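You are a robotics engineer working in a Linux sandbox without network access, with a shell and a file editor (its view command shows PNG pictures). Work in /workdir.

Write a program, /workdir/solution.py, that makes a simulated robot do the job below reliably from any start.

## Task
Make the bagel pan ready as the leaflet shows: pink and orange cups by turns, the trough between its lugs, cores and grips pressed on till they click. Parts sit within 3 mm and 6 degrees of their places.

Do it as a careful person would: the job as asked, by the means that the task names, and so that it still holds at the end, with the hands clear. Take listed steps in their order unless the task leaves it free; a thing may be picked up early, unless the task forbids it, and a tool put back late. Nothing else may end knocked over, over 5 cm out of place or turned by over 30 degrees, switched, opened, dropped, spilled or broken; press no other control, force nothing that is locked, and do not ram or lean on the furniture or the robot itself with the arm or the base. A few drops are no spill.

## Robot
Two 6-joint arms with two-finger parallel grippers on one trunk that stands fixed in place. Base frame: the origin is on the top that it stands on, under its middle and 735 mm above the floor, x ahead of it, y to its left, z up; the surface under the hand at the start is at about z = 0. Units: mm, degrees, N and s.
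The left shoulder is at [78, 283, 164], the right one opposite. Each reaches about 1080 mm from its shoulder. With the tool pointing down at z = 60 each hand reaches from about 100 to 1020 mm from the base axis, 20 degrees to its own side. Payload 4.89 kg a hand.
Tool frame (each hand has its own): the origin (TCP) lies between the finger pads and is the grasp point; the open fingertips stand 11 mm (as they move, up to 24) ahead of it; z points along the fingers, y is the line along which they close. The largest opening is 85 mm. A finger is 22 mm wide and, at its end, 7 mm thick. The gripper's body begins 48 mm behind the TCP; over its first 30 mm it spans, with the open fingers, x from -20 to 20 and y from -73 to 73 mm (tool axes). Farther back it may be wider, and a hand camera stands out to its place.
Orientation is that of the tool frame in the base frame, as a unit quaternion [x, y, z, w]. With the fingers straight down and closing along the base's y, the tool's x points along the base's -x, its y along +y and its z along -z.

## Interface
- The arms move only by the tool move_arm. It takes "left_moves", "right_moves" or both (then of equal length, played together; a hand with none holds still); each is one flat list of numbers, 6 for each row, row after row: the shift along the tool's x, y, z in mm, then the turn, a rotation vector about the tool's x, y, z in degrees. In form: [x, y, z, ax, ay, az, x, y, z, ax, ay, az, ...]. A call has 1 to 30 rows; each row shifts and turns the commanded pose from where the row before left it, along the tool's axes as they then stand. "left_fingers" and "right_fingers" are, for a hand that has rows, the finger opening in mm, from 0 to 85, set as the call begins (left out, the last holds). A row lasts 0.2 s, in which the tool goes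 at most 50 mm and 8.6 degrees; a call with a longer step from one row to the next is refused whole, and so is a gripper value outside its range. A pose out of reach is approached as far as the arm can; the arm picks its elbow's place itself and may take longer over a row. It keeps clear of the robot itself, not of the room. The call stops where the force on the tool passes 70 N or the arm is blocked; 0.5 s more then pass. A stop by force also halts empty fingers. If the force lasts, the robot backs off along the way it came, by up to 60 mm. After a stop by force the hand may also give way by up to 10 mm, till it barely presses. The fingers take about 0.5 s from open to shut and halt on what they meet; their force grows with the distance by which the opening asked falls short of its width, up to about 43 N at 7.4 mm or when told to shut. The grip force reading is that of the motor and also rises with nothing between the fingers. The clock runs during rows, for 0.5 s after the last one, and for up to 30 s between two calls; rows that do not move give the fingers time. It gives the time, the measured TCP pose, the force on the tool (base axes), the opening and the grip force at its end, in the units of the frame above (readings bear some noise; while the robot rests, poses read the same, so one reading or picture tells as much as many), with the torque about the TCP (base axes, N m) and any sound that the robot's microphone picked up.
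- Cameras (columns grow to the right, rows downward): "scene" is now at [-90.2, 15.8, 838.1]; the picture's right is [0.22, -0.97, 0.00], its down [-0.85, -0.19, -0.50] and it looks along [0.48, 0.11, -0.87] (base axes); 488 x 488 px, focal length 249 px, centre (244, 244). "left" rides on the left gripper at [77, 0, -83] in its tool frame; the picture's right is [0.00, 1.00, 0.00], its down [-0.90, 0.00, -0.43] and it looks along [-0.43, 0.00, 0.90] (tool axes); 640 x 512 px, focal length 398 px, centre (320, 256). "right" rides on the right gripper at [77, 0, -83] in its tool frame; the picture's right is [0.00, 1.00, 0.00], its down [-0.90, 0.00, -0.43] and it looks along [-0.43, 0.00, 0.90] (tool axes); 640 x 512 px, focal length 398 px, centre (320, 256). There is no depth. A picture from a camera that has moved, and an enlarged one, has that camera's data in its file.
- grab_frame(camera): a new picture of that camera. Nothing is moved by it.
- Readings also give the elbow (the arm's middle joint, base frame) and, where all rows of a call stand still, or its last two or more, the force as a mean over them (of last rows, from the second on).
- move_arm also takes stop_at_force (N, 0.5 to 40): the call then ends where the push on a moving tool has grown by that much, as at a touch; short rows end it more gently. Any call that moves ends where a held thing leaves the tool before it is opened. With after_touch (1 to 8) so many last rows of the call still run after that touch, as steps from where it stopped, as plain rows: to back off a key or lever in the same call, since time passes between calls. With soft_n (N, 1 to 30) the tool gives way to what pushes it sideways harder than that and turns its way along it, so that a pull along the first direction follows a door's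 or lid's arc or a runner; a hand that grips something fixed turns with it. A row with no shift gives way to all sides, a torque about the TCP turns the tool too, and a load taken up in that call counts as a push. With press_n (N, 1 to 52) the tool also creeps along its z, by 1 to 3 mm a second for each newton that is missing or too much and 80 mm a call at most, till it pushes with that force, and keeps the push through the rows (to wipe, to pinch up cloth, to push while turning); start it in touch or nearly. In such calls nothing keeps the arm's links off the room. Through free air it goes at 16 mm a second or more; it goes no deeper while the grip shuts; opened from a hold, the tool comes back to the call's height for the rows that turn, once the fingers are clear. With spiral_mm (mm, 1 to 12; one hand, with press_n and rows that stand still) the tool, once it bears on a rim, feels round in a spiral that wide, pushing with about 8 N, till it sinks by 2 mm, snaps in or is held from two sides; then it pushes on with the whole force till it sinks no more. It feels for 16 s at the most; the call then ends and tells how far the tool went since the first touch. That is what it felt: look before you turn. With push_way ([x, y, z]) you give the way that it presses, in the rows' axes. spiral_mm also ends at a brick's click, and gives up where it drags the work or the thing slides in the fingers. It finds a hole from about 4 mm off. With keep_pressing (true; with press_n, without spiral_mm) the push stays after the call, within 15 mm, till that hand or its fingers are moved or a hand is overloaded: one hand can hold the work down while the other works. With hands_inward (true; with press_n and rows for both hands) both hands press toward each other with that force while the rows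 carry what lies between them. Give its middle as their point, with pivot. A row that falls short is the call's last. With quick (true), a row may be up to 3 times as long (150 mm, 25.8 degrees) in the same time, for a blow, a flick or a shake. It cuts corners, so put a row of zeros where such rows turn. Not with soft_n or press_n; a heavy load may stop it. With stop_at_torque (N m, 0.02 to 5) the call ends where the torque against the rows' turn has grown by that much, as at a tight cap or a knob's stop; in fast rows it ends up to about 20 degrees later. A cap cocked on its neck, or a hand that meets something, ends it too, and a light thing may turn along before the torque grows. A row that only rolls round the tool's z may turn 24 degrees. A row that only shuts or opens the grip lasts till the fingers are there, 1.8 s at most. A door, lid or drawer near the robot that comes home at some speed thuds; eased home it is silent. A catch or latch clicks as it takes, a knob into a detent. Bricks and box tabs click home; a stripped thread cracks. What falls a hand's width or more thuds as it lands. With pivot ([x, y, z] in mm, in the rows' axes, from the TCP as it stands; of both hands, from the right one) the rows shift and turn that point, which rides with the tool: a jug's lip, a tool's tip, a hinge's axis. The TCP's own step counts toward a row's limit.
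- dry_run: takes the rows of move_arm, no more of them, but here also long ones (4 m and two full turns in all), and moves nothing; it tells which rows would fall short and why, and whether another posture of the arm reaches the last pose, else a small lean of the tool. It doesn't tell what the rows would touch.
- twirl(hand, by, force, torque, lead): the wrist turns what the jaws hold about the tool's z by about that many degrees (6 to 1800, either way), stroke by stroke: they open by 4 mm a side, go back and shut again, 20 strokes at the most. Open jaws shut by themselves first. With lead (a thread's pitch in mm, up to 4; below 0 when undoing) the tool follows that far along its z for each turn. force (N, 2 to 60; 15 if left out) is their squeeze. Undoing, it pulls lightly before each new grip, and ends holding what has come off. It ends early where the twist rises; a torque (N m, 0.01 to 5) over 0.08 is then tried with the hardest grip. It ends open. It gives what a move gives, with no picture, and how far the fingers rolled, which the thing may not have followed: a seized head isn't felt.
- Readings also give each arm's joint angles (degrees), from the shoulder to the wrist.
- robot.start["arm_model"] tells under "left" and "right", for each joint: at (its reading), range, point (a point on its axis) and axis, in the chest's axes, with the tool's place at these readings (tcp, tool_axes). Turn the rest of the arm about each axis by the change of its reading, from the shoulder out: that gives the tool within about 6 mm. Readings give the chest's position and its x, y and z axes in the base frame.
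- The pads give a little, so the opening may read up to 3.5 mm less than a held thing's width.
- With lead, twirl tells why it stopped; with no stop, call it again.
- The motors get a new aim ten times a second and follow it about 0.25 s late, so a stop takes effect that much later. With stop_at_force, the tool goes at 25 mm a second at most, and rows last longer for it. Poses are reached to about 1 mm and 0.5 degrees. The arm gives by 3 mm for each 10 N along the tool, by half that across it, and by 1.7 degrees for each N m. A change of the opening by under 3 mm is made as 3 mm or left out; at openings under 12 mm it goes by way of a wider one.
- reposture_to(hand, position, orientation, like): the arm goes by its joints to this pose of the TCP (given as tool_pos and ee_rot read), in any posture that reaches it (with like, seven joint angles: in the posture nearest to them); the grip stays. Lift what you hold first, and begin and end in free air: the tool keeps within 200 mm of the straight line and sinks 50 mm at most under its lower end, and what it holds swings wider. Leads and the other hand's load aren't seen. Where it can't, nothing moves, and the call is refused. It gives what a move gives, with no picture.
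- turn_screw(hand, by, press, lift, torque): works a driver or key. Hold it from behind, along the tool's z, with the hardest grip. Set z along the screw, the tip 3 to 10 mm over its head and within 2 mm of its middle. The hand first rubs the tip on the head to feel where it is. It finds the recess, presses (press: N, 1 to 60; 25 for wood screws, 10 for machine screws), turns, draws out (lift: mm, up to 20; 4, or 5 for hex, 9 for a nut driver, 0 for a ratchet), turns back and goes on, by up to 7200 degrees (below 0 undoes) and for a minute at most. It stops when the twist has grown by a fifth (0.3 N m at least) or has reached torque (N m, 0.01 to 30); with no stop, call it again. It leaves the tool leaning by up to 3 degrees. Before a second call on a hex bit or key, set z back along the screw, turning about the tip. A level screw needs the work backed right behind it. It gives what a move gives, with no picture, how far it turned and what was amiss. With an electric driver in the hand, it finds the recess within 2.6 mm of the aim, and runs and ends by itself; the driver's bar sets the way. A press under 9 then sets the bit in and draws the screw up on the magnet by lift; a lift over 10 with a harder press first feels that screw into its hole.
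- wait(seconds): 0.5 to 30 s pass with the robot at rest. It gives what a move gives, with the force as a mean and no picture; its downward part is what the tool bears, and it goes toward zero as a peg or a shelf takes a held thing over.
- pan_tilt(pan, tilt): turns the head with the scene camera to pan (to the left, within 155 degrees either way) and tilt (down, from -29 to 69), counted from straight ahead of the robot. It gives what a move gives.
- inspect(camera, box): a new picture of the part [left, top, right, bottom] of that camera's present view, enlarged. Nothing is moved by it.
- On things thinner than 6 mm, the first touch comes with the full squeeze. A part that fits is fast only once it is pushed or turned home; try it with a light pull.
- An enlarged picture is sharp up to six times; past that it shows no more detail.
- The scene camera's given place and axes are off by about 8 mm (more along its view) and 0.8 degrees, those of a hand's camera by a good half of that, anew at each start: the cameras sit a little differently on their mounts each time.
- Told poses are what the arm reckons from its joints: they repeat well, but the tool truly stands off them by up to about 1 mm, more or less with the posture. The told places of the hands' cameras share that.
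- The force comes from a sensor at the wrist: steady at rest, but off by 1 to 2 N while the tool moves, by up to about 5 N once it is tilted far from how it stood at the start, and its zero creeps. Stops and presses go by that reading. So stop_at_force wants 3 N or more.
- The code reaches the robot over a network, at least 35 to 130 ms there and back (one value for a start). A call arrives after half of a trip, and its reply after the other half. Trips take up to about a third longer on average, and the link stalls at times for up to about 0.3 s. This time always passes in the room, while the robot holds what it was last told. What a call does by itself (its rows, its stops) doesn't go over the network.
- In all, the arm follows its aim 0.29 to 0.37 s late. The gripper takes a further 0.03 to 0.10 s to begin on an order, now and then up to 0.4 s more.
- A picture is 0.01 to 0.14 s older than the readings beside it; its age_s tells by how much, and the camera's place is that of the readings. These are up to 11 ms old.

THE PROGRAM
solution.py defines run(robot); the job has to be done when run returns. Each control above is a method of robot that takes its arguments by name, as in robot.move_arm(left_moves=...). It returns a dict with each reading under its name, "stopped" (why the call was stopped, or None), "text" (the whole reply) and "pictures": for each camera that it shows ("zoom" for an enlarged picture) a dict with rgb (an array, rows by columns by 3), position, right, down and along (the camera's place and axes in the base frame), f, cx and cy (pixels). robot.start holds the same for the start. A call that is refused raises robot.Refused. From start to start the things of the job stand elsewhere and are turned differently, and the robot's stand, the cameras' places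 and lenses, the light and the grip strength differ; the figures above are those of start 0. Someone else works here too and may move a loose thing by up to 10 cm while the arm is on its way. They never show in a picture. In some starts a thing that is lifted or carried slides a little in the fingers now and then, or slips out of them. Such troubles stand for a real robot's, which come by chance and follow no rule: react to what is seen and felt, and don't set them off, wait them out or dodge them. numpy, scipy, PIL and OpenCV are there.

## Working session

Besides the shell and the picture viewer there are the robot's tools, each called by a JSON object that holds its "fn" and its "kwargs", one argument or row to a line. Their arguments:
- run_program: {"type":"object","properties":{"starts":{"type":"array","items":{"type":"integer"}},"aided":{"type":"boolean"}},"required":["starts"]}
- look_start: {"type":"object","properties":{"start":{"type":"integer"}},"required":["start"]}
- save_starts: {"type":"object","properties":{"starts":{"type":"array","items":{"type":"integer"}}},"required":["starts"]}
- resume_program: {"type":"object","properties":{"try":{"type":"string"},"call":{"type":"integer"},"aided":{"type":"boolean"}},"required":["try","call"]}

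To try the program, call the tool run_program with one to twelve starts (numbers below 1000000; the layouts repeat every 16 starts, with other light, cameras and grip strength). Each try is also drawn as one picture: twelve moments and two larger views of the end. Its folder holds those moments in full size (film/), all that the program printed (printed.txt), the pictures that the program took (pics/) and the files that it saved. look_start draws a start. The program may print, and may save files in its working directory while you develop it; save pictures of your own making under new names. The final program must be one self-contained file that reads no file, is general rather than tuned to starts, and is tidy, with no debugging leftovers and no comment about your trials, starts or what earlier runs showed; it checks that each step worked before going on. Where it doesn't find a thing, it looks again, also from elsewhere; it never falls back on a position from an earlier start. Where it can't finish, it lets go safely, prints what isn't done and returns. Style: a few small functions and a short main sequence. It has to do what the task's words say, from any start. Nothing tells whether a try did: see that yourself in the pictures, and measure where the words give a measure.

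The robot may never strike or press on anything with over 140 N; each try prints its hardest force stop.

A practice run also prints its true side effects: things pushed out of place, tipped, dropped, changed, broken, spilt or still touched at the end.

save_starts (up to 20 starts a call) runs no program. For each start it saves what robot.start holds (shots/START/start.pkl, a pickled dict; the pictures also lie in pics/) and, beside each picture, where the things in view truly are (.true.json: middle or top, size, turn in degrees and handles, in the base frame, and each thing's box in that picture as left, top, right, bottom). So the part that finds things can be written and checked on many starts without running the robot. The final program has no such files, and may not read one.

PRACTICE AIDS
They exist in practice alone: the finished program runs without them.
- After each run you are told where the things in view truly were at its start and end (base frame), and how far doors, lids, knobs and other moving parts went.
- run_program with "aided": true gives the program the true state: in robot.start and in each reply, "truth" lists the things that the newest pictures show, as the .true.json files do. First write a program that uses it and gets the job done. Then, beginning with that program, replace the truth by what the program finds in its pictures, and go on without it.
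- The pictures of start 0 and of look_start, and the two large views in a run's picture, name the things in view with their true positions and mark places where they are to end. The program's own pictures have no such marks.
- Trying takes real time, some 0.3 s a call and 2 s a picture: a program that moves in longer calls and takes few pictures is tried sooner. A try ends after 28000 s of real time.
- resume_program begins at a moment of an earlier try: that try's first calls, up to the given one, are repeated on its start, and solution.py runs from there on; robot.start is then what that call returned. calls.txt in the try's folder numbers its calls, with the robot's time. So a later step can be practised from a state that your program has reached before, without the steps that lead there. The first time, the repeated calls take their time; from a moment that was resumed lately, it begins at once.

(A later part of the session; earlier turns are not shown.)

```bash
cd /workdir; cat src/a_model.py src/b_plan.py
```

```text
"""Makes the bagel pan ready: trough, pink and orange cups by turns, cores, grips.

Lengths are in mm and angles in degrees. A pose is (x, y, z, yaw, pitch), of a tool or of the middle of a thing.
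"""
from contextlib import suppress
from dataclasses import dataclass, field, replace

import cv2
import numpy as np
from scipy.ndimage import gaussian_filter1d
from scipy.spatial.transform import Rotation


class Trouble(Exception):
    """A step did not work; the text says why."""


# ---------------------------------------------------------------- the things of the job

UP = np.array([0.0, 0.0, 1.0])
PAN_FLOOR, RIM_TOP, PIN_TOP, TAB_TOP = 4.0, 12.0, 24.0, 40.0
PINS = [(x, y) for x in (60, -60) for y in (88, 0, -88)]
TABS = [(0, 146.5), (0, -146.5)]
LEAFLET = (96.5, 210.0, 265.0)  # half depth, half width and height of the tent
CARRY = 54.0  # all that lies on the table or sits on the pan is lower than this


def ring(half_x, half_y, radius, z, steps=7):
    """Points round a level rectangle with rounded corners."""
    turn = (np.linspace(0, 1, steps) + np.arange(4)[:, None]) * np.pi / 2
    x = np.array([[1], [-1], [-1], [1]]) * (half_x - radius) + radius * np.cos(turn)
    y = np.array([[1], [1], [-1], [-1]]) * (half_y - radius) + radius * np.sin(turn)
    return np.column_stack([x.ravel(), y.ravel(), np.full(x.size, z)])


def lathe(*profile, steps=9):
    return np.vstack([ring(r, r, r, z, steps) for r, z in profile])


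WOOD, CREAM, GREY, ROSE, RUST, TEAL, SCREENED, SHINY = range(8)
# The logarithms of red and of blue over green, less those of the wood, and the mix of colours that shows an edge best.
HUES = np.array([[0, 0], [-0.13, 0.15], [-0.185, 0.28], [0.33, 0.48], [0.62, -0.3], [-0.85, 0.2]], np.float32)
CONTRASTS = {CREAM: (-0.6, 0.6, 0.6), GREY: (-1, 0, 1), ROSE: (0.6, -1, 0.4), RUST: (0.6, -1, 0.4),
             TEAL: (-0.6, 1, -0.4), SHINY: (0.1, 0.1, 0.1)}


@dataclass(eq=False)
class Kind:
    name: str
    hue: int
    half: tuple  # half sizes; z is up when it is fitted
    outline: np.ndarray  # points whose hull is its silhouette
    pitches: tuple  # the ways in which it can rest
    hold: float  # height above its base at which the pads take it
    seats: list  # x, y, height of its base and yaw, in the pan's frame
    entry: float  # how far above its seat it may first meet the pan
    caught: float  # how far above its seat it stops at most once the seat has caught it
    push: float  # force with which it is slid onto its seat
    gives: float = 0.0  # how far the fingers may sink into it
    clicks: bool = False

    @property
    def round(self):
        return self.half[0] == self.half[1]


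PAN_OUTLINE = ring(103.8, 144.8, 18, 10.2)
CUP = ((31.5, 31.5, 12), lathe((23.6, -12), (31.2, 9), (31.8, 10.2), (31.2, 11.5), (30, 12), steps=13), (0, 180), 21)
TROUGH = Kind("trough", GREY, (14, 60, 12), ring(13.8, 59.8, 5, 12), (0,), 19, [(0, 0, PAN_FLOOR, 0)], 7, 1.8, 4)
PINK = Kind("pink cup", ROSE, *CUP, [(*p, PAN_FLOOR, 0) for p in PINS[1::2]], 20, 19.2, 3, 25)
ORANGE = Kind("orange cup", RUST, *CUP, [(*p, PAN_FLOOR, 0) for p in PINS[::2]], 20, 19.2, 3, 25)
CORE = Kind("core", CREAM, (9.5, 9.5, 17), lathe((9.5, -17), (9.5, 0), (9, 11.3), (7.5, 15.1), (4.1, 17.1), steps=7),
            (0, 90), 25, [(*p, 8.3, 0) for p in PINS], 16, 8, 8, clicks=True)
GRIP = Kind("grip", TEAL, (9, 31, 13),
            np.vstack([ring(4.8 + r, 26.8 + r, r, s * (8.8 + h), 4)
                       for r, h in ((4, 0), (3.5, 2), (2, 3.5), (0, 4)) for s in (1, -1)]),
            (0, 90, 180), 19, [(*p, 22, 90) for p in TABS], 18, 9, 8, clicks=True)
KINDS = (TROUGH, PINK, ORANGE, CORE, GRIP)  # in the leaflet's order


def wrap(angle, period=360):
    return (angle + period / 2) % period - period / 2


def axes(poses):
    """The axes of a thing at these poses, as columns."""
    yaw, pitch = np.radians(poses[..., 3]), np.radians(poses[..., 4])
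    x = np.stack([np.cos(yaw) * np.cos(pitch), np.sin(yaw) * np.cos(pitch), -np.sin(pitch)], -1)
    y = np.stack([-np.sin(yaw), np.cos(yaw), 0 * yaw], -1)
    return np.stack([x, y, np.cross(x, y)], -1)


def tool_axes(poses):
    """The axes of a tool at these poses: pitch 0 points down, and more pitch lifts the camera's side."""
    return axes(poses) * [-1, 1, -1]


def placed(points, pose):
    return np.asarray(points) @ axes(pose).T + pose[:3]


def raised(poses, height):
    return poses + np.array([0, 0, height, 0, 0])


def length(start, end):
    """How far apart two poses are, with turns counted in."""
    return np.linalg.norm((end - start) * [1, 1, 1, 1.5, 2], axis=-1)


def block(pose, half_x, half_y, radius, bottom, top, taper=0.0):
    """An upright obstacle; with taper it narrows along its x as it rises."""
    return [pose[0], pose[1], pose[3], half_x, half_y, radius, bottom, top, taper]


@dataclass(eq=False)
class Thing:
    kind: Kind
    pose: np.ndarray  # pitch 0 is upright, 90 on its side, 180 upside down
    seat: tuple = None
    detail: float = 0.0  # pixels to a millimetre, up to 2, in the picture that its pose comes from

    @property
    def half(self):
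        """Half sizes as it lies."""
        return self.kind.half[::-1] if self.pose[4] == 90 else self.kind.half

    def block(self):
        x, y, z = self.half
        return block(self.pose, x, y, x if x == y else 3, 0, self.pose[2] + z)


@dataclass
class Scene:
    """What is known to be on the table."""
    pan: np.ndarray = None
    leaflet: np.ndarray = None
    things: list = field(default_factory=list)
    failed: list = field(default_factory=list)  # tool poses from which a pick came to nothing
    blocked: list = field(default_factory=list)  # hands and tool poses at which an arm met something
    last_seen: dict = field(default_factory=dict)  # for a kind, where a thing of it went missing

    def seat_pose(self, kind, seat):
        x, y, base, yaw = seat
        return np.array([*placed([x, y, base + kind.half[2]], self.pan), self.pan[3] + yaw, 0])

    def move_pan(self, pose):
        """Takes the pan, which looks the same from both sides, and what sits on it to be at this pose."""
        if self.pan is not None:
            pose[3] = self.pan[3] + wrap(pose[3] - self.pan[3], 180)
        self.pan = pose
        for thing in self.things:
            if thing.seat:
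                thing.pose = self.seat_pose(thing.kind, thing.seat)

    def loose(self, kind):
        return [t for t in self.things if t.kind is kind and not t.seat]

    def failures(self, thing):
        return sum(np.linalg.norm(pose[:2] - thing.pose[:2]) < 25 for pose in self.failed)

    def forget(self, thing):
        self.things = [t for t in self.things if t is not thing]
        self.last_seen[thing.kind] = thing.pose

    def open_seats(self, kind):
        return [s for s in kind.seats if not any(t.kind is kind and t.seat == s for t in self.things)]

    def lacks(self, kind):
        return len(self.loose(kind)) < len(self.open_seats(kind))

    def over_pan(self, point, margin=0.0):
        return self.pan is not None and (abs((point[:3] - self.pan[:3]) @ axes(self.pan))[:2]
                                         < np.array([104, 145]) + margin).all()

    def tall_blocks(self):
        """The head's mast, the leaflet, the walls behind and beside it, and the window's sill and frame."""
        blocks = [block(np.zeros(5), 54, 54, 54, 0, 44), block(np.zeros(5), 88, 27, 5, 85, 110)]
        if self.leaflet is not None:
            depth, width, height = LEAFLET
            x, y = self.leaflet[:2]
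            blocks += [block(self.leaflet, depth + 4, width + 4, 0, 0, height + 4, depth / height),
                       block([x + 600, y, 0, 0], 500, 2000, 0, 0, 2000),
                       block([x, y + 1100, 0, 0], 2000, 500, 0, 0, 2000),
                       block([x + 535, y - 1180, 0, 0], 500, 1000, 0, 190, 270),
                       block([x + 570, y - 1180, 0, 0], 500, 1000, 0, 190, 2000)]
        return blocks

    def low_blocks(self, without=()):
        """The pan and the parts."""
        def on_pan(x, y):
            return [*placed([x, y, 0], self.pan), self.pan[3]]
        return ([block(self.pan, 104, 145, 18, 0, PAN_FLOOR)]
                + [block(on_pan(100 * side, 0), 5, 140, 5, 0, RIM_TOP) for side in (1, -1)]
                + [block(on_pan(0, 141 * side), 99, 5, 5, 0, RIM_TOP) for side in (1, -1)]
                + [block(on_pan(*p), 3, 3, 3, 0, PIN_TOP) for p in PINS]
                + [block(on_pan(*p), 24, 2, 0, 0, TAB_TOP) for p in TABS]
                + [t.block() for t in self.things if t not in without])


# ---------------------------------------------------------------- the robot's shape

SIDE = {"left": 1, "right": -1}
OTHER = {"left": "right", "right": "left"}
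PARKED = {hand: np.array([370.0, 370 * side, 300, 0, 0]) for hand, side in SIDE.items()}
FEET = [block([60, 420 * side, 0, 0], 101, 101, 101, 0, 130) for side in SIDE.values()]  # with the robot's margin
POLE = np.array([[*p, 18] for p in np.linspace([8, 0, 50], [-90, 0, 830], 32)])
# Balls (x, y, z, radius) in the tool's frame; those of a finger count from its tip and its pad's face.
FINGER = np.array([[-7.5, 3.3, -4, 4.5], [7.5, 3.3, -4, 4.5], [0, 3.3, -4, 4.5], [-4, 6.5, -13, 8.5],
                   [4, 6.5, -13, 8.5], [-4, 6.5, -26, 8.5], [4, 6.5, -26, 8.5], [-5, 19, -49, 14],
                   [5, 19, -49, 14], [-8, 6, -50, 14], [8, 6, -50, 14]])
HAND = np.array([[0, 50, -58, 25], [0, -50, -58, 25], [0, 22, -78, 30], [0, -22, -78, 30], [82, 0, -93, 24],
                 [55, 0, -102, 20], [-43, 0, -90, 22], [-43, 0, -106, 22], [0, 0, -118, 45], [0, 0, -155, 45],
                 [0, 0, -195, 48], [0, 0, -250, 64]])


def fingertip(opening):
    """How far the fingertips stand ahead of the TCP."""
    return 24.3 - 0.957 * (57.15 - np.sqrt(57.15 ** 2 - max(opening / 2 - 5.1, 0) ** 2))


def hand_balls(*openings):
    finger = np.vstack([FINGER + [0, opening / 2, fingertip(opening), 0] for opening in openings])
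    return np.vstack([finger, finger * [1, -1, 1, 1], HAND])


def in_base(balls, poses):
    centres = balls[:, :3] @ tool_axes(poses).transpose(0, 2, 1) + poses[:, None, :3]
    return np.concatenate([centres, np.broadcast_to(balls[:, 3:], (len(poses), len(balls), 1))], -1)


def chain(start, end, count, radius):
    centres = np.linspace(start, end, count, axis=1)
    return np.concatenate([centres, np.full((*centres.shape[:2], 1), radius)], -1)


def arm_balls(hand, poses):
    """Balls of the wrist, the forearm and the root of an arm at these tool poses, and how far its joints are
    from their limits."""
    side, tool = SIDE[hand], tool_axes(poses)
    base = np.broadcast_to([60.0, 420 * side, 164], (len(poses), 3))
    wrist = poses[:, :3] - 242 * tool[..., 2]
    x, y, _ = (wrist - base).T
    heading = np.arctan2(y, x) + side * np.arcsin(np.minimum(134 / np.hypot(x, y), 1))
    ahead = np.column_stack([np.cos(heading), np.sin(heading), 0 * heading])
    inward = side * np.cross(ahead, UP)
    link = side * np.cross(inward, tool[..., 2])
    link /= np.linalg.norm(link, axis=1, keepdims=True)
    forearm = wrist - 100 * link - 127 * inward
    out, high = ((forearm - base) * ahead).sum(1), forearm[:, 2] - 164
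    span = np.hypot(out, high)
    lift = np.arctan2(high, out) + np.arccos(np.clip((425 ** 2 + span ** 2 - 392 ** 2) / (850 * span), -1, 1))
    elbow = base + 425 * (np.cos(lift)[:, None] * ahead + np.sin(lift)[:, None] * UP)
    roll = np.degrees(np.arccos(np.clip(-(link * tool[..., 0]).sum(1), -1, 1)))
    slack = np.min([span - 175, 790 - span, out, 164 - roll, 160 - abs(np.degrees(heading))], 0)
    root = [chain(base - 60 * UP, base, 2, 63), chain(base + 75 * inward, base + 145 * inward, 2, 63),
            chain(base + 138 * inward, elbow + 138 * inward, 8, 55)[:, 1:]]
    return (chain(wrist, wrist - 110 * link, 3, 50)[:, 1:],
            np.concatenate([chain(elbow, forearm, 7, 55), chain(forearm, forearm + 127 * inward, 3, 50)[:, 1:2]], 1),
            np.concatenate(root, 1), slack)


def all_balls(hand, pose, opening=85):
    *arm, _ = arm_balls(hand, pose[None])
    return np.concatenate([in_base(hand_balls(opening), pose[None]), *arm], 1)[0]


def ball_gaps(balls, others):
    apart = balls[..., :, None, :3] - others[..., None, :, :3]
    return (np.linalg.norm(apart, axis=-1) - balls[..., :, None, 3] - others[..., None, :, 3]).min((-1, -2))


def block_gaps(balls, blocks):
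    x, y, yaw, half_x, half_y, radius, bottom, top, taper = np.array(blocks, float).T
    dx, dy, z = balls[..., :1] - x, balls[..., 1:2] - y, balls[..., 2:3]
    cos, sin = np.cos(np.radians(yaw)), np.sin(np.radians(yaw))
    u = (abs(dx * cos + dy * sin) - half_x + radius + taper * np.minimum(z, top)) / np.hypot(1, taper)
    v = abs(dy * cos - dx * sin) - half_y + radius

    def outside(a, b):
        return np.hypot(np.maximum(a, 0), np.maximum(b, 0)) + np.minimum(np.maximum(a, b), 0)
    return (outside(outside(u, v) - radius, np.maximum(bottom - z, z - top)) - balls[..., 3:]).min((-1, -2))


def clearance(scene, hand, poses, balls, floor=CARRY - 4):
    """Room left at each tool pose, with these balls on the tool; below 0 the pose will not do."""
    wrist, forearm, root, slack = arm_balls(hand, poses)
    end = np.concatenate([in_base(balls, poses), wrist], 1)
    moving = np.concatenate([end, forearm], 1)
    other = all_balls(OTHER[hand], PARKED[OTHER[hand]])
    return np.min([slack, (moving[..., 2] - moving[..., 3]).min(1) - floor, ball_gaps(end, root) - 10,
                   block_gaps(end, FEET), ball_gaps(moving, POLE) - 18, ball_gaps(moving, other) - 25,
                   block_gaps(moving, scene.tall_blocks()),
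                   *(length(poses, pose) - 35 for arm, pose in scene.blocked if arm == hand)], 0)


def unwound(hand, poses):
    """The same poses, with each yaw in the range through which the wrist can roll."""
    x, y, _ = (poses[..., :3] - 242 * tool_axes(poses)[..., 2] - [60, 420 * SIDE[hand], 0]).T
    heading = np.degrees(np.arctan2(y, x) + SIDE[hand] * np.arcsin(np.minimum(134 / np.hypot(x, y), 1)))
    return np.concatenate([poses[..., :3], (heading + wrap(poses[..., 3] - heading))[..., None], poses[..., 4:]], -1)


# ---------------------------------------------------------------- planning

YAWS = wrap(np.arange(0.0, 360, 15))
PITCHES = (0, 10, -10, 20, -20, 30, -30, 40, 50)
CAMERA, SIGHT = np.array([77, 0, -83]), np.array([-0.31, 0, 0.95])  # in the tool's frame
TURNING_PITCHES = (-35, 55, -40, 50, -30, 60)


def line(start, end, step=45.0, turn=7.5):
    """Poses from start to end, evenly spaced."""
    change = end - start
    count = max(np.linalg.norm(change[:3]) / step, np.linalg.norm(change[3:]) / turn, 1)
    return np.linspace(start, end, int(np.ceil(count)) + 1)


def routes(scene, hand, start, goal, balls):
    """Ways from start to goal that stay clear of everything, the short ones first."""
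    least = min(0, clearance(scene, hand, np.array([start, goal]), balls).min()) - 1

    def free(a, b):
        return clearance(scene, hand, line(a, b, 15, 6), balls).min() >= least

    if free(start, goal):
        yield [goal]
    chance = np.random.default_rng(0)
    spread = chance.normal(size=(600, 5)) * [90, 90, 70, 35, 15] * chance.uniform(0.2, 1.6, (600, 1))
    spread[:, 2] = abs(spread[:, 2])
    vias = start + chance.uniform(0, 1, (600, 5)) * (goal - start) + spread
    vias = vias[(clearance(scene, hand, vias, balls) > 3) & (abs(vias[:, 4]) < 60)]
    leaving, arriving = [], []
    for via in vias[np.argsort(length(start, vias) + length(vias, goal))][:200]:
        leaves, arrives = free(start, via), free(via, goal)
        if leaves and arrives:
            yield [via, goal]
        elif leaves:
            leaving.append(via)
            yield from ([via, b, goal] for b in arriving[:6] if free(via, b))
        elif arrives:
            arriving.append(via)
            yield from ([a, via, goal] for a in leaving[:6] if free(a, via))


@dataclass(eq=False)
class Grasp:
    hand: str
    thing: Thing
    pose: np.ndarray
    width: float
    cost: float = 0.0
    refused: bool = False  # by the robot, as out of reach

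    @property
    def middle(self):
        """The thing's middle in the tool's frame."""
        return (self.thing.pose[:3] - self.pose[:3]) @ tool_axes(self.pose)

    @property
    def above(self):
        return raised(self.pose, CARRY)

    def outline(self, pose):
        """The thing's outline when the tool has this pose."""
        held = (placed(self.thing.kind.outline, self.thing.pose) - self.pose[:3]) @ tool_axes(self.pose)
        return held @ tool_axes(pose).T + pose[:3]

    def balls(self):
        """The hand with the thing in it."""
        radius = min(self.thing.kind.half)
        grid = np.stack(np.meshgrid([-1, 1], [-1, 0, 1], [-1, 1]), -1).reshape(-1, 3)
        inner = np.unique(grid * (np.array(self.thing.kind.half) - radius), axis=0)
        centres = (placed(inner, self.thing.pose) - self.pose[:3]) @ tool_axes(self.pose)
        return np.vstack([hand_balls(self.width), np.column_stack([centres, np.full(len(centres), radius)])])


@dataclass(eq=False)
class Transfer:
    """One pick and place: onto a seat, or else onto the table."""
    grasp: Grasp
    release: np.ndarray  # of the tool
    target: np.ndarray  # of the thing
    seat: tuple
    cost: float

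    @property
    def hover(self):
        return raised(self.release, CARRY - (self.seat[2] if self.seat else 0))


def cramped(thing):
    """Whether a thing lies so near the foot of an arm that closed fingers are kept from going there."""
    return block_gaps(np.array([[*thing.pose[:3], 0]]), FEET) < 22


def wide(thing, width):
    """Opening with which the fingers come down on a thing; wide open, they stand back and astride the foot."""
    return 85 if cramped(thing) else width + 11


def loosened(width):
    """Opening with which the fingers leave a thing."""
    return width + 7


def grasp_pose(thing, yaw, pitch, width, short, floor):
    """Where the tool takes a thing, with the fingers above floor; leaning, it takes it so far short of its middle."""
    pose, base = np.array([*thing.pose[:3], yaw, pitch]), thing.pose[2] - thing.half[2]
    point = tool_axes(pose)[:, 2]
    lowest = max(base + 3, floor) - 9 * point[2] + 11 * abs(np.sin(np.radians(pitch)))
    pose[2] = max(base + thing.kind.hold * (thing.pose[4] != 90), lowest)
    pose[:2] += short * np.sign(pitch) * np.array([np.cos(np.radians(yaw)), np.sin(np.radians(yaw))])
    pose[:3] += point * (9 - fingertip(width))
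    return pose


def landing_costs(scene, hand, poses, openings, rise, blocks):
    """How ill each pose suits for coming down on it from rise above; infinite where it will not do."""
    balls = hand_balls(*np.linspace(*openings, 2 + int(openings[0] - openings[1]) // 20))
    room = clearance(scene, hand, poses, hand_balls(openings[0]), 0)
    costs, good = np.full(len(poses), np.inf), room > 0
    if good.any():
        low = poses[good]
        near = block_gaps(in_base(balls, low), blocks)
        above = np.min([clearance(scene, hand, raised(low, rise * part), hand_balls(openings[0]), -50)
                        for part in (0, 0.5, 1)], 0)
        costs[good] = np.where((near > 0) & (above > 0), 4 * np.maximum(10 - near, 0) + np.maximum(25 - above, 0)
                               + 4 * np.maximum(6 - above, 0), np.inf)
    return costs


def grasps(scene, hand, thing, turning):
    """All the ways in which a hand can take a thing, or those that can also turn it up by a quarter."""
    x, y, _ = thing.half
    if turning:
        ways = [(180 * (pitch < 0), pitch, 2 * y) for pitch in TURNING_PITCHES]
    elif x == y:
        ways = [(yaw - thing.pose[3], pitch, 2 * y) for yaw in YAWS for pitch in PITCHES]
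    else:
        skews = (0, 8, -8) if thing.kind.round and cramped(thing) else (0,)  # the fingers roll it straight
        ways = [(turn + skew, pitch, 2 * (x if turn % 180 else y))
                for turn in (0, 90, 180, 270) for skew in skews for pitch in PITCHES]
    found = []
    for shy, floor in [(0, 0), (6, 0), (11, RIM_TOP + 2)][:1 if turning else 2 + scene.over_pan(thing.pose, 20)]:
        for width in {w for *_, w in ways if w < 70}:
            poses = unwound(hand, np.array([
                grasp_pose(thing, thing.pose[3] + turn, pitch, width,
                           max(17.5 - x, 0) if turning else shy * (abs(pitch) >= 30), floor)
                for turn, pitch, w in ways if w == width]))
            costs = landing_costs(scene, hand, poses, (wide(thing, width), width), CARRY, scene.low_blocks([thing]))
            costs += (0 if turning else abs(poses[:, 4]) + 10 * (poses[:, 4] < 0)) + 15 * (width > 2 * min(x, y))
            costs += 0.05 * abs(poses[:, 3]) + 40 * (thing.pose[1] * SIDE[hand] < -100) + shy + 5 * floor
            costs += sum(60 * (length(poses, pose) < 25) for pose in scene.failed)
            found += [Grasp(hand, thing, pose, width, cost) for pose, cost in zip(poses, costs) if cost < np.inf]
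        if any(grasp.cost < 60 for grasp in found):
            break
    return sorted(found, key=lambda grasp: grasp.cost)


def release_poses(grasp, target, yaws):
    """The tool's poses at which a grasped thing is at the target, with each of these yaws."""
    pitch = grasp.pose[4] - (grasp.thing.pose[4] - target[4]) * np.sign(grasp.pose[4])
    poses = np.array([[0, 0, 0, grasp.pose[3] + yaw - grasp.thing.pose[3], pitch] for yaw in yaws])
    poses[:, :3] = target[:3] - tool_axes(poses) @ grasp.middle
    return unwound(grasp.hand, poses)


def transfer(scene, grasp, target, yaws, seat=None):
    """The best way to bring a grasped thing to a target with one of these yaws, or None."""
    thing, hand, poses = grasp.thing, grasp.hand, release_poses(grasp, target, yaws)
    around = [t for t in scene.things if t is thing or seat and t.seat and t.seat[:2] == seat[:2]]
    costs = landing_costs(scene, hand, poses, (loosened(grasp.width), grasp.width), CARRY - (seat[2] if seat else 0),
                          scene.low_blocks(around))
    costs += 0.05 * abs(poses[:, 3]) + 0.05 * abs(poses[:, 3] - grasp.pose[3])
    best = np.argmin(costs)
    if costs[best] < np.inf:
        return Transfer(grasp, poses[best], np.array([*target[:3], yaws[best], target[4]]), seat,
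                        grasp.cost + costs[best])
    return None


def varied(options, count):
    """The first few grasps, with no more than two of a sort."""
    sorts, kept = [], []
    for grasp in options:
        sort = (grasp.pose[4], grasp.width)
        if sorts.count(sort) < 2:
            sorts.append(sort)
            kept.append(grasp)
    return kept[:count]


def onto_seat(scene, grasp, seat):
    target = scene.seat_pose(grasp.thing.kind, seat)
    return transfer(scene, grasp, target, YAWS if grasp.thing.kind.round else target[3] + np.array([0, 180]), seat)


def free_spots(scene, hand, thing):
    """Places on the table with room all round, in easy reach of the hand, the nearest first."""
    spots = np.array([[x, y * SIDE[hand], 10, max(thing.kind.half)]
                      for x in range(170, 620, 25) for y in range(-100, 520, 25)], float)
    room = block_gaps(spots[:, None], scene.low_blocks([thing]))
    far = block_gaps(spots[:, None], scene.tall_blocks() + FEET + scene.low_blocks()[:1])
    reach = np.hypot(spots[:, 0] - 60, spots[:, 1] - 420 * SIDE[hand])
    costs = (np.linalg.norm(spots[:, :2] - thing.pose[:2], axis=1) + 8 * np.maximum(45 - room, 0)
             + 2 * np.maximum(290 - reach, 0) + 2 * np.maximum(100 - far, 0))
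    kept = []
    for spot in spots[np.argsort(costs)][(np.minimum(room, far) > 20)[np.argsort(costs)], :2]:
        if all(np.linalg.norm(spot - other) > 60 for other in kept):
            kept.append(spot)
    return kept[:6]


def onto_table(scene, grasp, spot, pitch):
    target = np.array([*spot, grasp.thing.kind.half[0 if pitch == 90 else 2], 0, pitch])
    move = transfer(scene, grasp, target, YAWS)
    return move and replace(move, cost=move.cost + 0.1 * np.linalg.norm(spot - grasp.thing.pose[:2]))


def direct_transfers(scene, thing, seat):
    """Transfers that put a thing on its seat, or else turn it a quarter toward upright, the best first."""
    moves = []
    for hand in sorted(SIDE, key=lambda h: -SIDE[h] * thing.pose[1]):
        if moves and min(move.cost for move in moves) < 60:
            break
        options = grasps(scene, hand, thing, thing.pose[4] > 0)
        if thing.pose[4] == 0:
            moves += filter(None, (onto_seat(scene, grasp, seat) for grasp in varied(options, 12)))
        elif options:
            moves += filter(None, (onto_table(scene, grasp, spot, thing.pose[4] - 90)
                                   for spot in free_spots(scene, hand, thing) for grasp in options[:4]))
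    return sorted(moves, key=lambda move: move.cost)


def sure_transfers(scene, thing, seat):
    """Direct transfers in which leaning fingers neither tip a soft thing nor turn one so near the pan that it could
    fall on it. None start where picks keep failing, and the trough, whose seating is told by the height of the
    hand, has to come from the bare table."""
    def risky(move):
        if move.seat:
            return thing.kind.gives and abs(move.grasp.pose[4]) > 30
        return any(scene.over_pan(point, 50) for point in np.linspace(thing.pose, move.target, 4)[1:])
    if scene.failures(thing) > 1 or thing.kind is TROUGH and scene.over_pan(thing.pose, 55):
        return []
    return [move for move in direct_transfers(scene, thing, seat) if not risky(move)]


def shifts(scene, thing, seat):
    """Transfers that put a thing down elsewhere, where a sure transfer can take it."""
    for hand in sorted(SIDE, key=lambda h: -SIDE[h] * thing.pose[1]):
        options = varied(grasps(scene, hand, thing, False), 10)
        for spot in free_spots(scene, hand, thing) if options else []:
            target = np.array([*spot, thing.half[2], 0, thing.pose[4]])
            for yaw in (0, 45, -45, 90, -90, 135, -135, 180):
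                moves = (transfer(scene, grasp, target, [yaw]) for grasp in [g for g in options if not g.refused][:3])
                if move := next(filter(None, moves), None):
                    after = replace(thing, pose=move.target)
                    if sure_transfers(replace(scene, things=[after if t is thing else t for t in scene.things]),
                                      after, seat):
                        yield move


def clearings(scene, thing):
    """Transfers that put a thing down on any free place, the best first."""
    moves = [onto_table(scene, grasp, spot, thing.pose[4]) for hand in SIDE
             for spot in free_spots(scene, hand, thing)[:2] for grasp in varied(grasps(scene, hand, thing, False), 4)]
    return sorted(filter(None, moves), key=lambda move: move.cost)


def making_room(scene, thing, _):
    """Transfers that take a loose neighbour away from a thing."""
    for other in scene.things:
        if other is not thing and not other.seat and block_gaps(np.array([[*other.pose[:3], max(other.half[:2])]]),
                                                                [thing.block()]) < 18:
            yield from clearings(scene, other)[:3]


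def viewpoints(scene, hand, point, distance, yaws=YAWS, pitches=(25, 10, 40, 0)):
    """Tool poses from which the hand's camera has this point in view above the fingers, the best first."""
    poses = np.array([[0, 0, 0, yaw, pitch] for yaw in yaws for pitch in pitches], float)
    liking = np.array([0.1 * abs(wrap(yaw - yaws[0])) + 5 * rank for yaw in yaws for rank in range(len(pitches))])
    poses[:, :3] = point - tool_axes(poses) @ (CAMERA + distance * SIGHT)
    poses = unwound(hand, poses)
    room = clearance(scene, hand, poses, hand_balls(85))
    return [poses[i] for i in np.argsort(liking + np.maximum(20 - room, 0)) if room[i] > 0]
```

```bash
cd /workdir; cat src/c_vision.py
```

```text
# ---------------------------------------------------------------- seeing

TRUNK = (lathe((48, 0), (48, 42)), np.vstack([ring(86, 26, 3, z) for z in (85, 110)]),
         *(lathe((75, 0), (75, 12), (60, 90)) + [*foot[:2], 0] for foot in FEET))


def camera_axes(shot):
    return np.array([shot["right"], shot["down"], shot["along"]], float).T


def told_mount(shot, tool_position):
    """A camera's place on its hand as the robot tells it: a shift from the TCP and a turn, in its own axes."""
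    return np.array([*((shot["position"] - tool_position) @ camera_axes(shot)), 0, 0, 0])


def values_at(image, pixels, beyond):
    size = np.array(image.shape[::-1])
    columns, rows = np.moveaxis(np.clip(np.round(pixels), 0, size - 1).astype(int), -1, 0)
    return np.where(((pixels > 0) & (pixels < size - 1)).all(-1), image[rows, columns], beyond)


class Picture:
    """What a hand's camera saw, with the hue of each pixel. The colour that the wood has for this camera is either
    given roughly or taken from the table just before the robot."""

    def __init__(self, shot, tool_position, mount, screens, wood=None):
        self.shot, self.tool_position, self.screens = shot, tool_position, screens
        self.centre = np.array([shot["cx"], shot["cy"]]) - 0.5
        self.remount(mount)
        rgb = shot["rgb"].astype(np.float32)
        smooth = np.log(cv2.GaussianBlur(rgb, (0, 0), 1.0) + 4)
        chroma = smooth[..., ::2] - smooth[..., 1:2]
        screened = self.behind(screens)
        if wood is None:
            strip = self.silhouette(ring(125, 550, 5, 0) + [245, 0, 0])
            wood = np.percentile(chroma[strip & ~screened], [60, 40], 0).diagonal()
        wooden = (abs(chroma - wood - [0.01, -0.08]) < [0.13, 0.2]).all(-1) & ~screened
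        self.wood = wood = np.median(chroma[wooden], 0) if wooden.mean() > 0.01 else wood
        self.hues = np.argmin([((chroma - np.float32(wood) - hue) ** 2).sum(-1) for hue in HUES], 0).astype(np.uint8)
        self.hues[screened] = SCREENED
        self.paleness = (chroma - np.float32(wood)) @ np.float32([-1, 1])
        self.brightness = smooth[..., 1] - np.median(smooth[wooden if wooden.any() else ~screened, 1])
        for points in TRUNK:
            self.screen(points, 4)
        self.paper = self.votes(np.isin(self.hues, [CREAM, GREY]) & (self.brightness > 0.15))
        self.rgb = rgb * np.exp(np.insert([0.16, -0.26] - wood, 1, 0)).astype(np.float32)

    def remount(self, mount):
        self.eye = self.tool_position + camera_axes(self.shot) @ mount[:3]
        self.turn = camera_axes(self.shot) @ Rotation.from_rotvec(mount[3:], degrees=True).as_matrix()

    def project(self, points):
        seen = (points - self.eye) @ self.turn
        return self.centre + self.shot["f"] * seen[..., :2] / np.maximum(seen[..., 2:], 1)

    def rays(self, pixels):
        slopes = (pixels - self.centre) / self.shot["f"]
        rays = np.concatenate([slopes, np.ones_like(slopes[..., :1])], -1) @ self.turn.T
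        return rays / np.linalg.norm(rays, axis=-1, keepdims=True)

    def on_level(self, pixels, z):
        rays = self.rays(pixels)
        return self.eye + rays * (z - self.eye[2]) / np.minimum(rays[..., 2:], -0.01)

    def scale(self, point):
        """Pixels to a millimetre at this point."""
        return self.shot["f"] / max((point[:3] - self.eye) @ self.turn[:, 2], 1)

    def behind(self, balls):
        """The pixels that these balls cover."""
        rows, columns = self.shot["rgb"].shape[:2]
        rays = self.rays(np.stack(np.meshgrid(np.arange(1.5, columns, 4), np.arange(1.5, rows, 4)), -1))
        centres, radii = balls[:, :3] - self.eye, 1.1 * balls[:, 3] + 1
        distances = np.linalg.norm(centres, axis=1)
        apart = distances > radii + 25
        covered = (rays @ centres[apart].T > np.sqrt(distances[apart] ** 2 - radii[apart] ** 2)).any(-1)
        return cv2.resize(covered.astype(np.uint8), (columns, rows), interpolation=cv2.INTER_NEAREST) > 0

    def silhouette(self, points, margin=0.0):
        """The pixels within so many mm of the hull of these points."""
        mask = np.zeros(self.shot["rgb"].shape[:2], np.uint8)
        ahead = points[(points - self.eye) @ self.turn[:, 2] > 15]
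        if len(ahead):
            hull = cv2.convexHull(np.round(self.project(ahead)).astype(np.int32))
            cv2.fillConvexPoly(mask, hull, 1)
            cv2.polylines(mask, [hull], True, 1, int(np.clip(2 * margin * self.scale(ahead.mean(0)), 1, 60)))
        return mask > 0

    def screen(self, points, margin):
        """Leaves what these points enclose out of all further looking."""
        self.hues[self.silhouette(points, margin)] = SCREENED

    def votes(self, mask):
        """1 on this mask, -1 on the bare table and 0 elsewhere."""
        return np.float32(mask) - (self.hues == WOOD)

    def hues_at(self, pixels):
        return values_at(self.hues, pixels, SCREENED)

    def colours_at(self, pixels):
        return cv2.remap(self.rgb, pixels.astype(np.float32), None, cv2.INTER_LINEAR, borderMode=cv2.BORDER_REPLICATE)


class Edges:
    """The edges that a picture shows within reach (in mm) of the outline of some points."""

    def __init__(self, picture, hue, points, reach):
        self.picture = picture
        pixels = picture.project(points)
        starts = cv2.convexHull(pixels.astype(np.float32), returnPoints=False).ravel()
        ends = np.roll(starts, -1)
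        sides = pixels[ends] - pixels[starts]
        lengths = np.linalg.norm(sides, axis=1) + 1e-9
        marks = np.append(0, np.cumsum(np.minimum(lengths, 800)))
        along = np.interp(np.arange(0.5, marks[-1], np.clip(marks[-1] / 80, 2, 7)), marks, np.arange(len(marks)))
        side, unit = along.astype(int), np.eye(len(points))
        blend = unit[starts[side]] * (1 - along % 1)[:, None] + unit[ends[side]] * (along % 1)[:, None]
        normals, places = (sides[:, ::-1] * [1, -1] / lengths[:, None])[side], picture.project(blend @ points)
        reach = np.clip(reach * picture.scale(points.mean(0)), 2, 40)
        steps = np.arange(-reach - 2, reach + 2.1, 0.5)
        lines = places[:, None] + steps[:, None] * normals[:, None]
        colours, hues = picture.colours_at(lines), picture.hues_at(lines)
        fall = -2 * gaussian_filter1d(colours @ CONTRASTS[hue], 2, order=1, mode="nearest")
        fall /= colours.mean((1, 2))[:, None] + 10
        peaks = fall * (fall > np.roll(fall, 1, 1)) * (fall > np.roll(fall, -1, 1))
        best = 4 + np.argmax((peaks * (1 - 0.5 * (steps / reach) ** 2))[:, 4:-4], 1)
        before, peak, after = (fall[np.arange(len(best)), best + k] for k in (-1, 0, 1))
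        offsets = steps[best] + 0.25 * (after - before) / (abs(2 * peak - before - after) + 1e-9)
        self.open = (hues <= (GREY if hue == GREY else TEAL)).all(1) & (picture.rays(places)[:, 2] < -0.45)
        found = self.open & (peak > np.maximum(0.015, np.maximum(before, after)))
        self.blend, self.normals = blend[found], normals[found]
        self.places = places[found] + offsets[found, None] * self.normals

    def misses(self, points):
        return ((self.picture.project(self.blend @ points) - self.places) * self.normals).sum(1)


def fit(pictures, hue, shape, spread, reaches, swell=0.8):
    """The change, of about this spread, that lays the outline of shape(change) on the pictures' edges, which blur
    may have swollen a little; then how much of the outline is in view, and how much of that lies on an edge."""
    spread = np.append(spread, swell)
    change, unit = np.zeros(len(spread)), np.eye(len(spread))
    for reach in reaches:
        edges = [Edges(picture, hue, shape(change), reach) for picture in pictures]

        def misses(tried):
            points = shape(tried)
            return np.concatenate([e.misses(points) + tried[-1] for e in edges])
        now, step = misses(change), np.zeros(len(spread))
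        slopes = np.column_stack([100 * (misses(change + 0.01 * row) - now) for row in unit])
        for width in (8, 4, 2, 1.4, 1, 0.7, 0.7):
            weighted = slopes.T / (1 + ((now + slopes @ step) / width) ** 2)
            step = -np.linalg.solve(weighted @ slopes + unit / spread ** 2, weighted @ now + change / spread ** 2)
        change = change + step
        change[-1] = np.clip(change[-1], -1.3, 1.6)
    in_view = np.concatenate([e.open for e in edges])
    on_edges = np.exp(-0.5 * misses(change) ** 2).sum() / max(in_view.sum(), 1)
    return change[:-1], in_view.mean(), on_edges


def slid(pose, change):
    """A pose after a shift over the table and a turn."""
    return pose + np.array([change[0], change[1], 0, change[2], 0])


def search(pictures, votes, inside, outside, grid):
    """The level pose in a grid of x, y and yaw that best has the points inside on votes of 1, and those outside on
    votes of -1."""
    best, points = None, np.vstack([inside, outside])
    weights = np.repeat([1, -1], [len(inside), len(outside)]) / len(points)
    for _ in range(5):
        poses = np.insert(np.stack(np.meshgrid(*grid), -1).reshape(-1, 3), [2, 3], 0, 1)
        scores = np.zeros(len(poses))
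        for part in np.array_split(np.arange(len(poses)), len(poses) // 3000 + 1):
            spots = points @ axes(poses[part]).transpose(0, 2, 1) + poses[part, None, :3]
            scores[part] = sum(values_at(vote, p.project(spots), 0) @ weights for p, vote in zip(pictures, votes))
        best = poses[scores.argmax()]
        grid = [value + np.linspace(-2, 2, 9) * (steps[1] - steps[0]) for value, steps in zip(best[[0, 1, 3]], grid)]
    return best, scores.max()


def leaflet_outline(pose):
    depth, width, height = LEAFLET
    return placed([[depth * x, y, height * (1 - abs(x))] for x in np.linspace(-1, 1, 21)
                   for y in np.linspace(-width, width, 15)], pose)


def find_leaflet(pictures):
    depth, width, height = LEAFLET
    gaps = np.array([3, 9, 18, 35])
    across = np.concatenate([gaps - width, np.linspace(-140, 140, 5), width - gaps])
    face = [[depth * (z / height - 1), y, z] for z in (4, 10, 18, 35) for y in across]
    table = [[-depth - gap, y, 0] for gap in gaps[:3] for y in across[2:-2]]
    table += [[x - depth, side * (width + gap), 0] for x in (4, 10, 18) for gap in gaps for side in (1, -1)]
    pose, score = search(pictures, [picture.paper for picture in pictures], face, table,
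                         [np.arange(380.0, 800, 14), np.arange(-350.0, 350, 20), np.arange(-24.0, 25, 4)])
    return pose if score > 0.5 else None


def find_pan(pictures):
    inside = np.vstack([ring(95, 136, 60, 8, 3), ring(97, 138, 18, 8, 2), ring(100, 141, 45, 8, 2)])
    outside = np.vstack([ring(114, 155, 70, 8, 3), ring(112, 153, 25, 8, 2), ring(108, 149, 50, 8, 2)])
    pose, score = search(pictures, [p.votes(np.isin(p.hues, [GREY, ROSE, RUST])) for p in pictures], inside, outside,
                         [np.arange(110.0, 640, 16), np.arange(-400.0, 400, 16), np.arange(-90.0, 90, 7.5)])
    return pose if score > 0.3 else None


def fit_pan(picture, pose, spread, reaches):
    change, in_view, on_edges = fit([picture], GREY, lambda c: placed(PAN_OUTLINE, slid(pose, c)),
                                    spread * np.array([1, 1, 0.4]), reaches, 0.01)
    return slid(pose, change), in_view, on_edges


def calibrate(pictures, mount, pan):
    """A camera's true mount and the pan's pose, from several views of the pan, and how well these agree."""
    def shape(change):
        for picture in pictures:
            picture.remount(mount + change[3:9])
        return placed(PAN_OUTLINE, raised(slid(pan, change), change[9]))
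    change, _, on_edges = fit(pictures, GREY, shape, (5, 5, 1, 2, 2, 6, 0.4, 0.4, 0.4, 0.2), (14, 9, 5, 2, 2), 0.01)
    return mount + change[3:9], slid(pan, change), on_edges


def guesses(picture, scene, kind, evidence, blob):
    """Rough poses of a thing that would cover much of a blob and little else, the likeliest first."""
    left, top, width, height = cv2.boundingRect(blob.astype(np.uint8))
    middle = np.array([left + width / 2, top + height / 2])
    ground = PAN_FLOOR * scene.over_pan(picture.on_level(middle, 15))
    zoom = min(1, 0.8 / picture.scale(picture.on_level(middle, 15)))
    margin = int(max(kind.half) * picture.scale(picture.on_level(middle, 15))) + 2
    window = np.pad(evidence, margin)[top:top + height + 2 * margin, left:left + width + 2 * margin]
    window = cv2.resize(window, None, fx=zoom, fy=zoom, interpolation=cv2.INTER_AREA)
    found = []
    for pitch in kind.pitches:
        z = ground + kind.half[0 if pitch == 90 else 2]
        for yaw in [0] if kind.round and pitch != 90 else np.arange(-90, 90, 10):
            pose = np.array([*picture.on_level(middle, z), yaw, pitch])
            corners = zoom * (picture.project(placed(kind.outline, pose)) - middle)
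            anchor = np.ceil(abs(corners).max(0)).astype(int)
            kernel = np.zeros(2 * anchor[::-1] + 1, np.float32)
            cv2.fillConvexPoly(kernel, cv2.convexHull(np.round(16 * (corners + anchor)).astype(np.int32)), 1, shift=4)
            _, score, _, place = cv2.minMaxLoc(cv2.filter2D(window, -1, kernel, borderType=cv2.BORDER_CONSTANT))
            pose[:3] = picture.on_level((np.array(place) + 0.5) / zoom - 0.5 + [left - margin, top - margin], z)
            found.append((score, pose))
    found.sort(key=lambda guess: -guess[0])
    best = [next(pose for _, pose in found if pose[4] == pitch) for pitch in kind.pitches]
    return best + [pose + [0, 0, 0, 180, 0] for pose in best if pose[4] == 90]


def slot_evidence(picture, pose):
    """Above 0 if a grip at this pose shows its dark slot, below 0 if it should but does not."""
    facing = -axes(pose)[:, 2] @ (picture.eye - pose[:3]) / np.linalg.norm(picture.eye - pose[:3])
    lines = placed([[[x, y, -13] for y in np.linspace(-20, 20, 9)] for x in np.linspace(-5, 5, 21)], pose)
    across = np.median(picture.colours_at(picture.project(lines))[..., 1], 1)
    darkest = 4 + np.argmin(across[4:-4])
    depth = min(across[:darkest].max(), across[darkest:].max()) / (across[darkest] + 1)
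    return np.clip(4 * (depth - 1.2), -1, 1) * np.clip(facing - 0.15, 0, 0.3)


def share(picture, kind, pose, hues):
    """How much of a thing's silhouette has one of these hues."""
    points = placed(kind.outline, pose)
    return np.isin(picture.hues_at(picture.project((points + np.roll(points, 7, 0) + pose[:3]) / 3)), hues).mean()


def refine(picture, kind, pose, least_in_view=0.55):
    """The pose nearby at which a resting thing fits the picture best, and how well, from 0 to 1."""
    hue = SHINY if kind is TROUGH and pose[2] > kind.half[2] + 2 else kind.hue
    change, in_view, on_edges = fit([picture], hue, lambda c: placed(kind.outline, slid(pose, c)),
                                    (8, 8, 15), (6, 3, 1.5))
    pose = slid(pose, change)
    hues = picture.hues[picture.silhouette(placed(kind.outline, pose))]
    own = np.isin(hues, [kind.hue, CREAM] if kind is TROUGH else kind.hue).sum() / max((hues != SCREENED).sum(), 1)
    return pose, (in_view > least_in_view) * on_edges * min(1.0, own / 0.6)


def evidence_of(picture, scene, kind):
    """Above 0 where the picture may show a loose thing of this kind, below 0 where it shows the table."""
    evidence = picture.votes(picture.hues == kind.hue)
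    if kind is TROUGH:
        evidence[picture.hues == CREAM] = 0.5
        evidence[picture.silhouette(placed(ring(104, 148, 18, 10), scene.pan), 3)] = 0
        floor = picture.silhouette(placed(ring(94, 135, 18, 10), scene.pan)) & (picture.hues != SCREENED)
        shine = floor & (picture.brightness > np.median(picture.brightness[floor] if floor.any() else 0) + 0.5)
        evidence[cv2.morphologyEx(np.uint8(shine), cv2.MORPH_CLOSE, np.ones((25, 25))) > 0] = 1
    if kind is CORE:
        paleness = cv2.GaussianBlur(picture.paleness * (picture.hues <= CREAM), (0, 0), 1.5)
        glare = cv2.morphologyEx(paleness, cv2.MORPH_TOPHAT, np.ones((91, 91))) < 0.1
        evidence[(evidence > 0) & glare] = -1
    for thing in scene.things:
        if thing.seat and thing.kind is kind or thing.kind is TROUGH and kind is CORE:
            evidence[picture.silhouette(placed(thing.kind.outline, thing.pose), 3)] = 0
    return evidence


def best_fit(picture, scene, kind, evidence, blob):
    """The pose that explains a blob best and how well it fits; in doubt, the pose in which it was last seen."""
    known = [t.pose for t in scene.loose(kind) if (blob & picture.silhouette(placed(kind.outline, t.pose))).any()]
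    rough = guesses(picture, scene, kind, evidence * (blob | (evidence < 0)), blob)
    fits = ([(*refine(picture, kind, pose), 0.06) for pose in known]
            + [(*refine(picture, kind, pose, 0.8), -2e-4 * pose[4]) for pose in rough])
    return max(fits, key=lambda f: f[1] + f[2] + (slot_evidence(picture, f[0]) if kind is GRIP and f[1] else 0))[:2]


def patches(picture, kind, evidence):
    """Blobs of evidence that are fit in size and place, each with the area in pixels that one thing has there."""
    count, blobs, stats, middles = cv2.connectedComponentsWithStats(
        cv2.morphologyEx(np.uint8(evidence > 0), cv2.MORPH_OPEN, np.ones((4, 4))))
    for number in range(1, count):
        spot = picture.on_level(middles[number], 15)
        usual = 4 * kind.half[0] * kind.half[1] * picture.scale(spot) ** 2
        if 0.4 * usual < stats[number, 4] < 10 * usual and -90 < spot[0] < 750 and abs(spot[1]) < 650:
            yield blobs == number, usual


def sightings(picture, scene, kind):
    """Poses of the loose things of a kind that a picture shows."""
    evidence, found = evidence_of(picture, scene, kind), []
    for blob, usual in patches(picture, kind, evidence):
        while blob.sum() > 0.4 * usual:
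            pose, quality = best_fit(picture, scene, kind, evidence, blob)
            covered = picture.silhouette(placed(kind.outline, pose), 2)
            if quality < 0.3 or (blob & covered).sum() < 0.3 * usual:
                break
            blob &= ~covered
            if quality > 0.6:
                found.append(pose)
    for thing in scene.loose(kind):  # glare may swallow a thing's patch and still leave its edges
        explained = any(np.linalg.norm(pose[:2] - thing.pose[:2]) < 2 * kind.half[0] for pose in found)
        if not explained and share(picture, kind, thing.pose, [kind.hue]) > 0.6:
            pose, quality = refine(picture, kind, thing.pose)
            found += [pose] if quality > 0.7 else []
    return found


def stray(picture, scene, kind):
    """A thing that lies askew: the patch of its colour nearest to where it went missing that nothing else explains."""
    evidence, poses = evidence_of(picture, scene, kind), []
    for thing in scene.loose(kind):
        evidence[picture.silhouette(placed(kind.outline, thing.pose), 4)] = 0
    for blob, _ in patches(picture, kind, evidence):
        pose, _ = best_fit(picture, scene, kind, evidence, blob)
        poses.append(np.array([*picture.on_level(np.argwhere(blob).mean(0)[::-1], pose[2] + 3), *pose[3:]]))
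    pose = min(poses, key=lambda p: np.linalg.norm(p[:2] - scene.last_seen[kind][:2]), default=None)
    return None if pose is None else Thing(kind, pose)


def track_things(scene, picture):
    """Brings the loose things up to date with a picture, and returns those that it shows."""
    seen = []
    for kind in filter(scene.open_seats, KINDS):
        unseen = scene.loose(kind)
        for pose in sightings(picture, scene, kind):
            thing = min(unseen, key=lambda t: np.linalg.norm(t.pose[:2] - pose[:2]), default=None)
            if thing and np.linalg.norm(thing.pose[:2] - pose[:2]) < 1.7 * kind.half[0]:
                unseen.remove(thing)
            else:
                thing = Thing(kind, pose)
                scene.things.append(thing)
            detail = min(picture.scale(pose), 2)
            if detail > 0.85 * thing.detail:
                thing.pose, thing.detail = pose, detail
            seen.append(thing)
        for thing in unseen:
            if share(picture, kind, thing.pose, [WOOD]) > 0.7:
                scene.forget(thing)
    return seen


def track_pan(scene, picture):
    """Tells whether a picture from close above shows the pan about where it was, and follows it if it shows much."""
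    pose, in_view, on_edges = fit_pan(picture, scene.pan, 0.2, (5, 2, 1.5))
    seen = in_view > 0.04 and on_edges > (0.62 if in_view > 0.2 else 0.45) and length(pose, scene.pan) < 5
    if seen and in_view > 0.2:
        scene.move_pan(pose)
    return seen


def refind_pan(scene, picture):
    """Searches a picture for the pan; tells whether it shows enough of it to be sure."""
    fits = [fit_pan(picture, rough, 5, (14, 9, 5, 2, 1.5))
            for rough in (scene.pan, find_pan([picture])) if rough is not None]
    pose, in_view, on_edges = max(fits, key=lambda f: f[2])
    sure = in_view > 0.5 and on_edges > 0.65
    if sure:
        scene.move_pan(pose)
    return sure


def is_seated(picture, thing):
    """Whether a picture shows a thing on its seat; it is given the benefit of the doubt if it is hidden."""
    pose, quality = refine(picture, thing.kind, thing.pose, 0)
    return (quality > 0.5 and np.linalg.norm(pose[:2] - thing.pose[:2]) < 3
            or share(picture, thing.kind, thing.pose, [SCREENED]) > 0.5)
```

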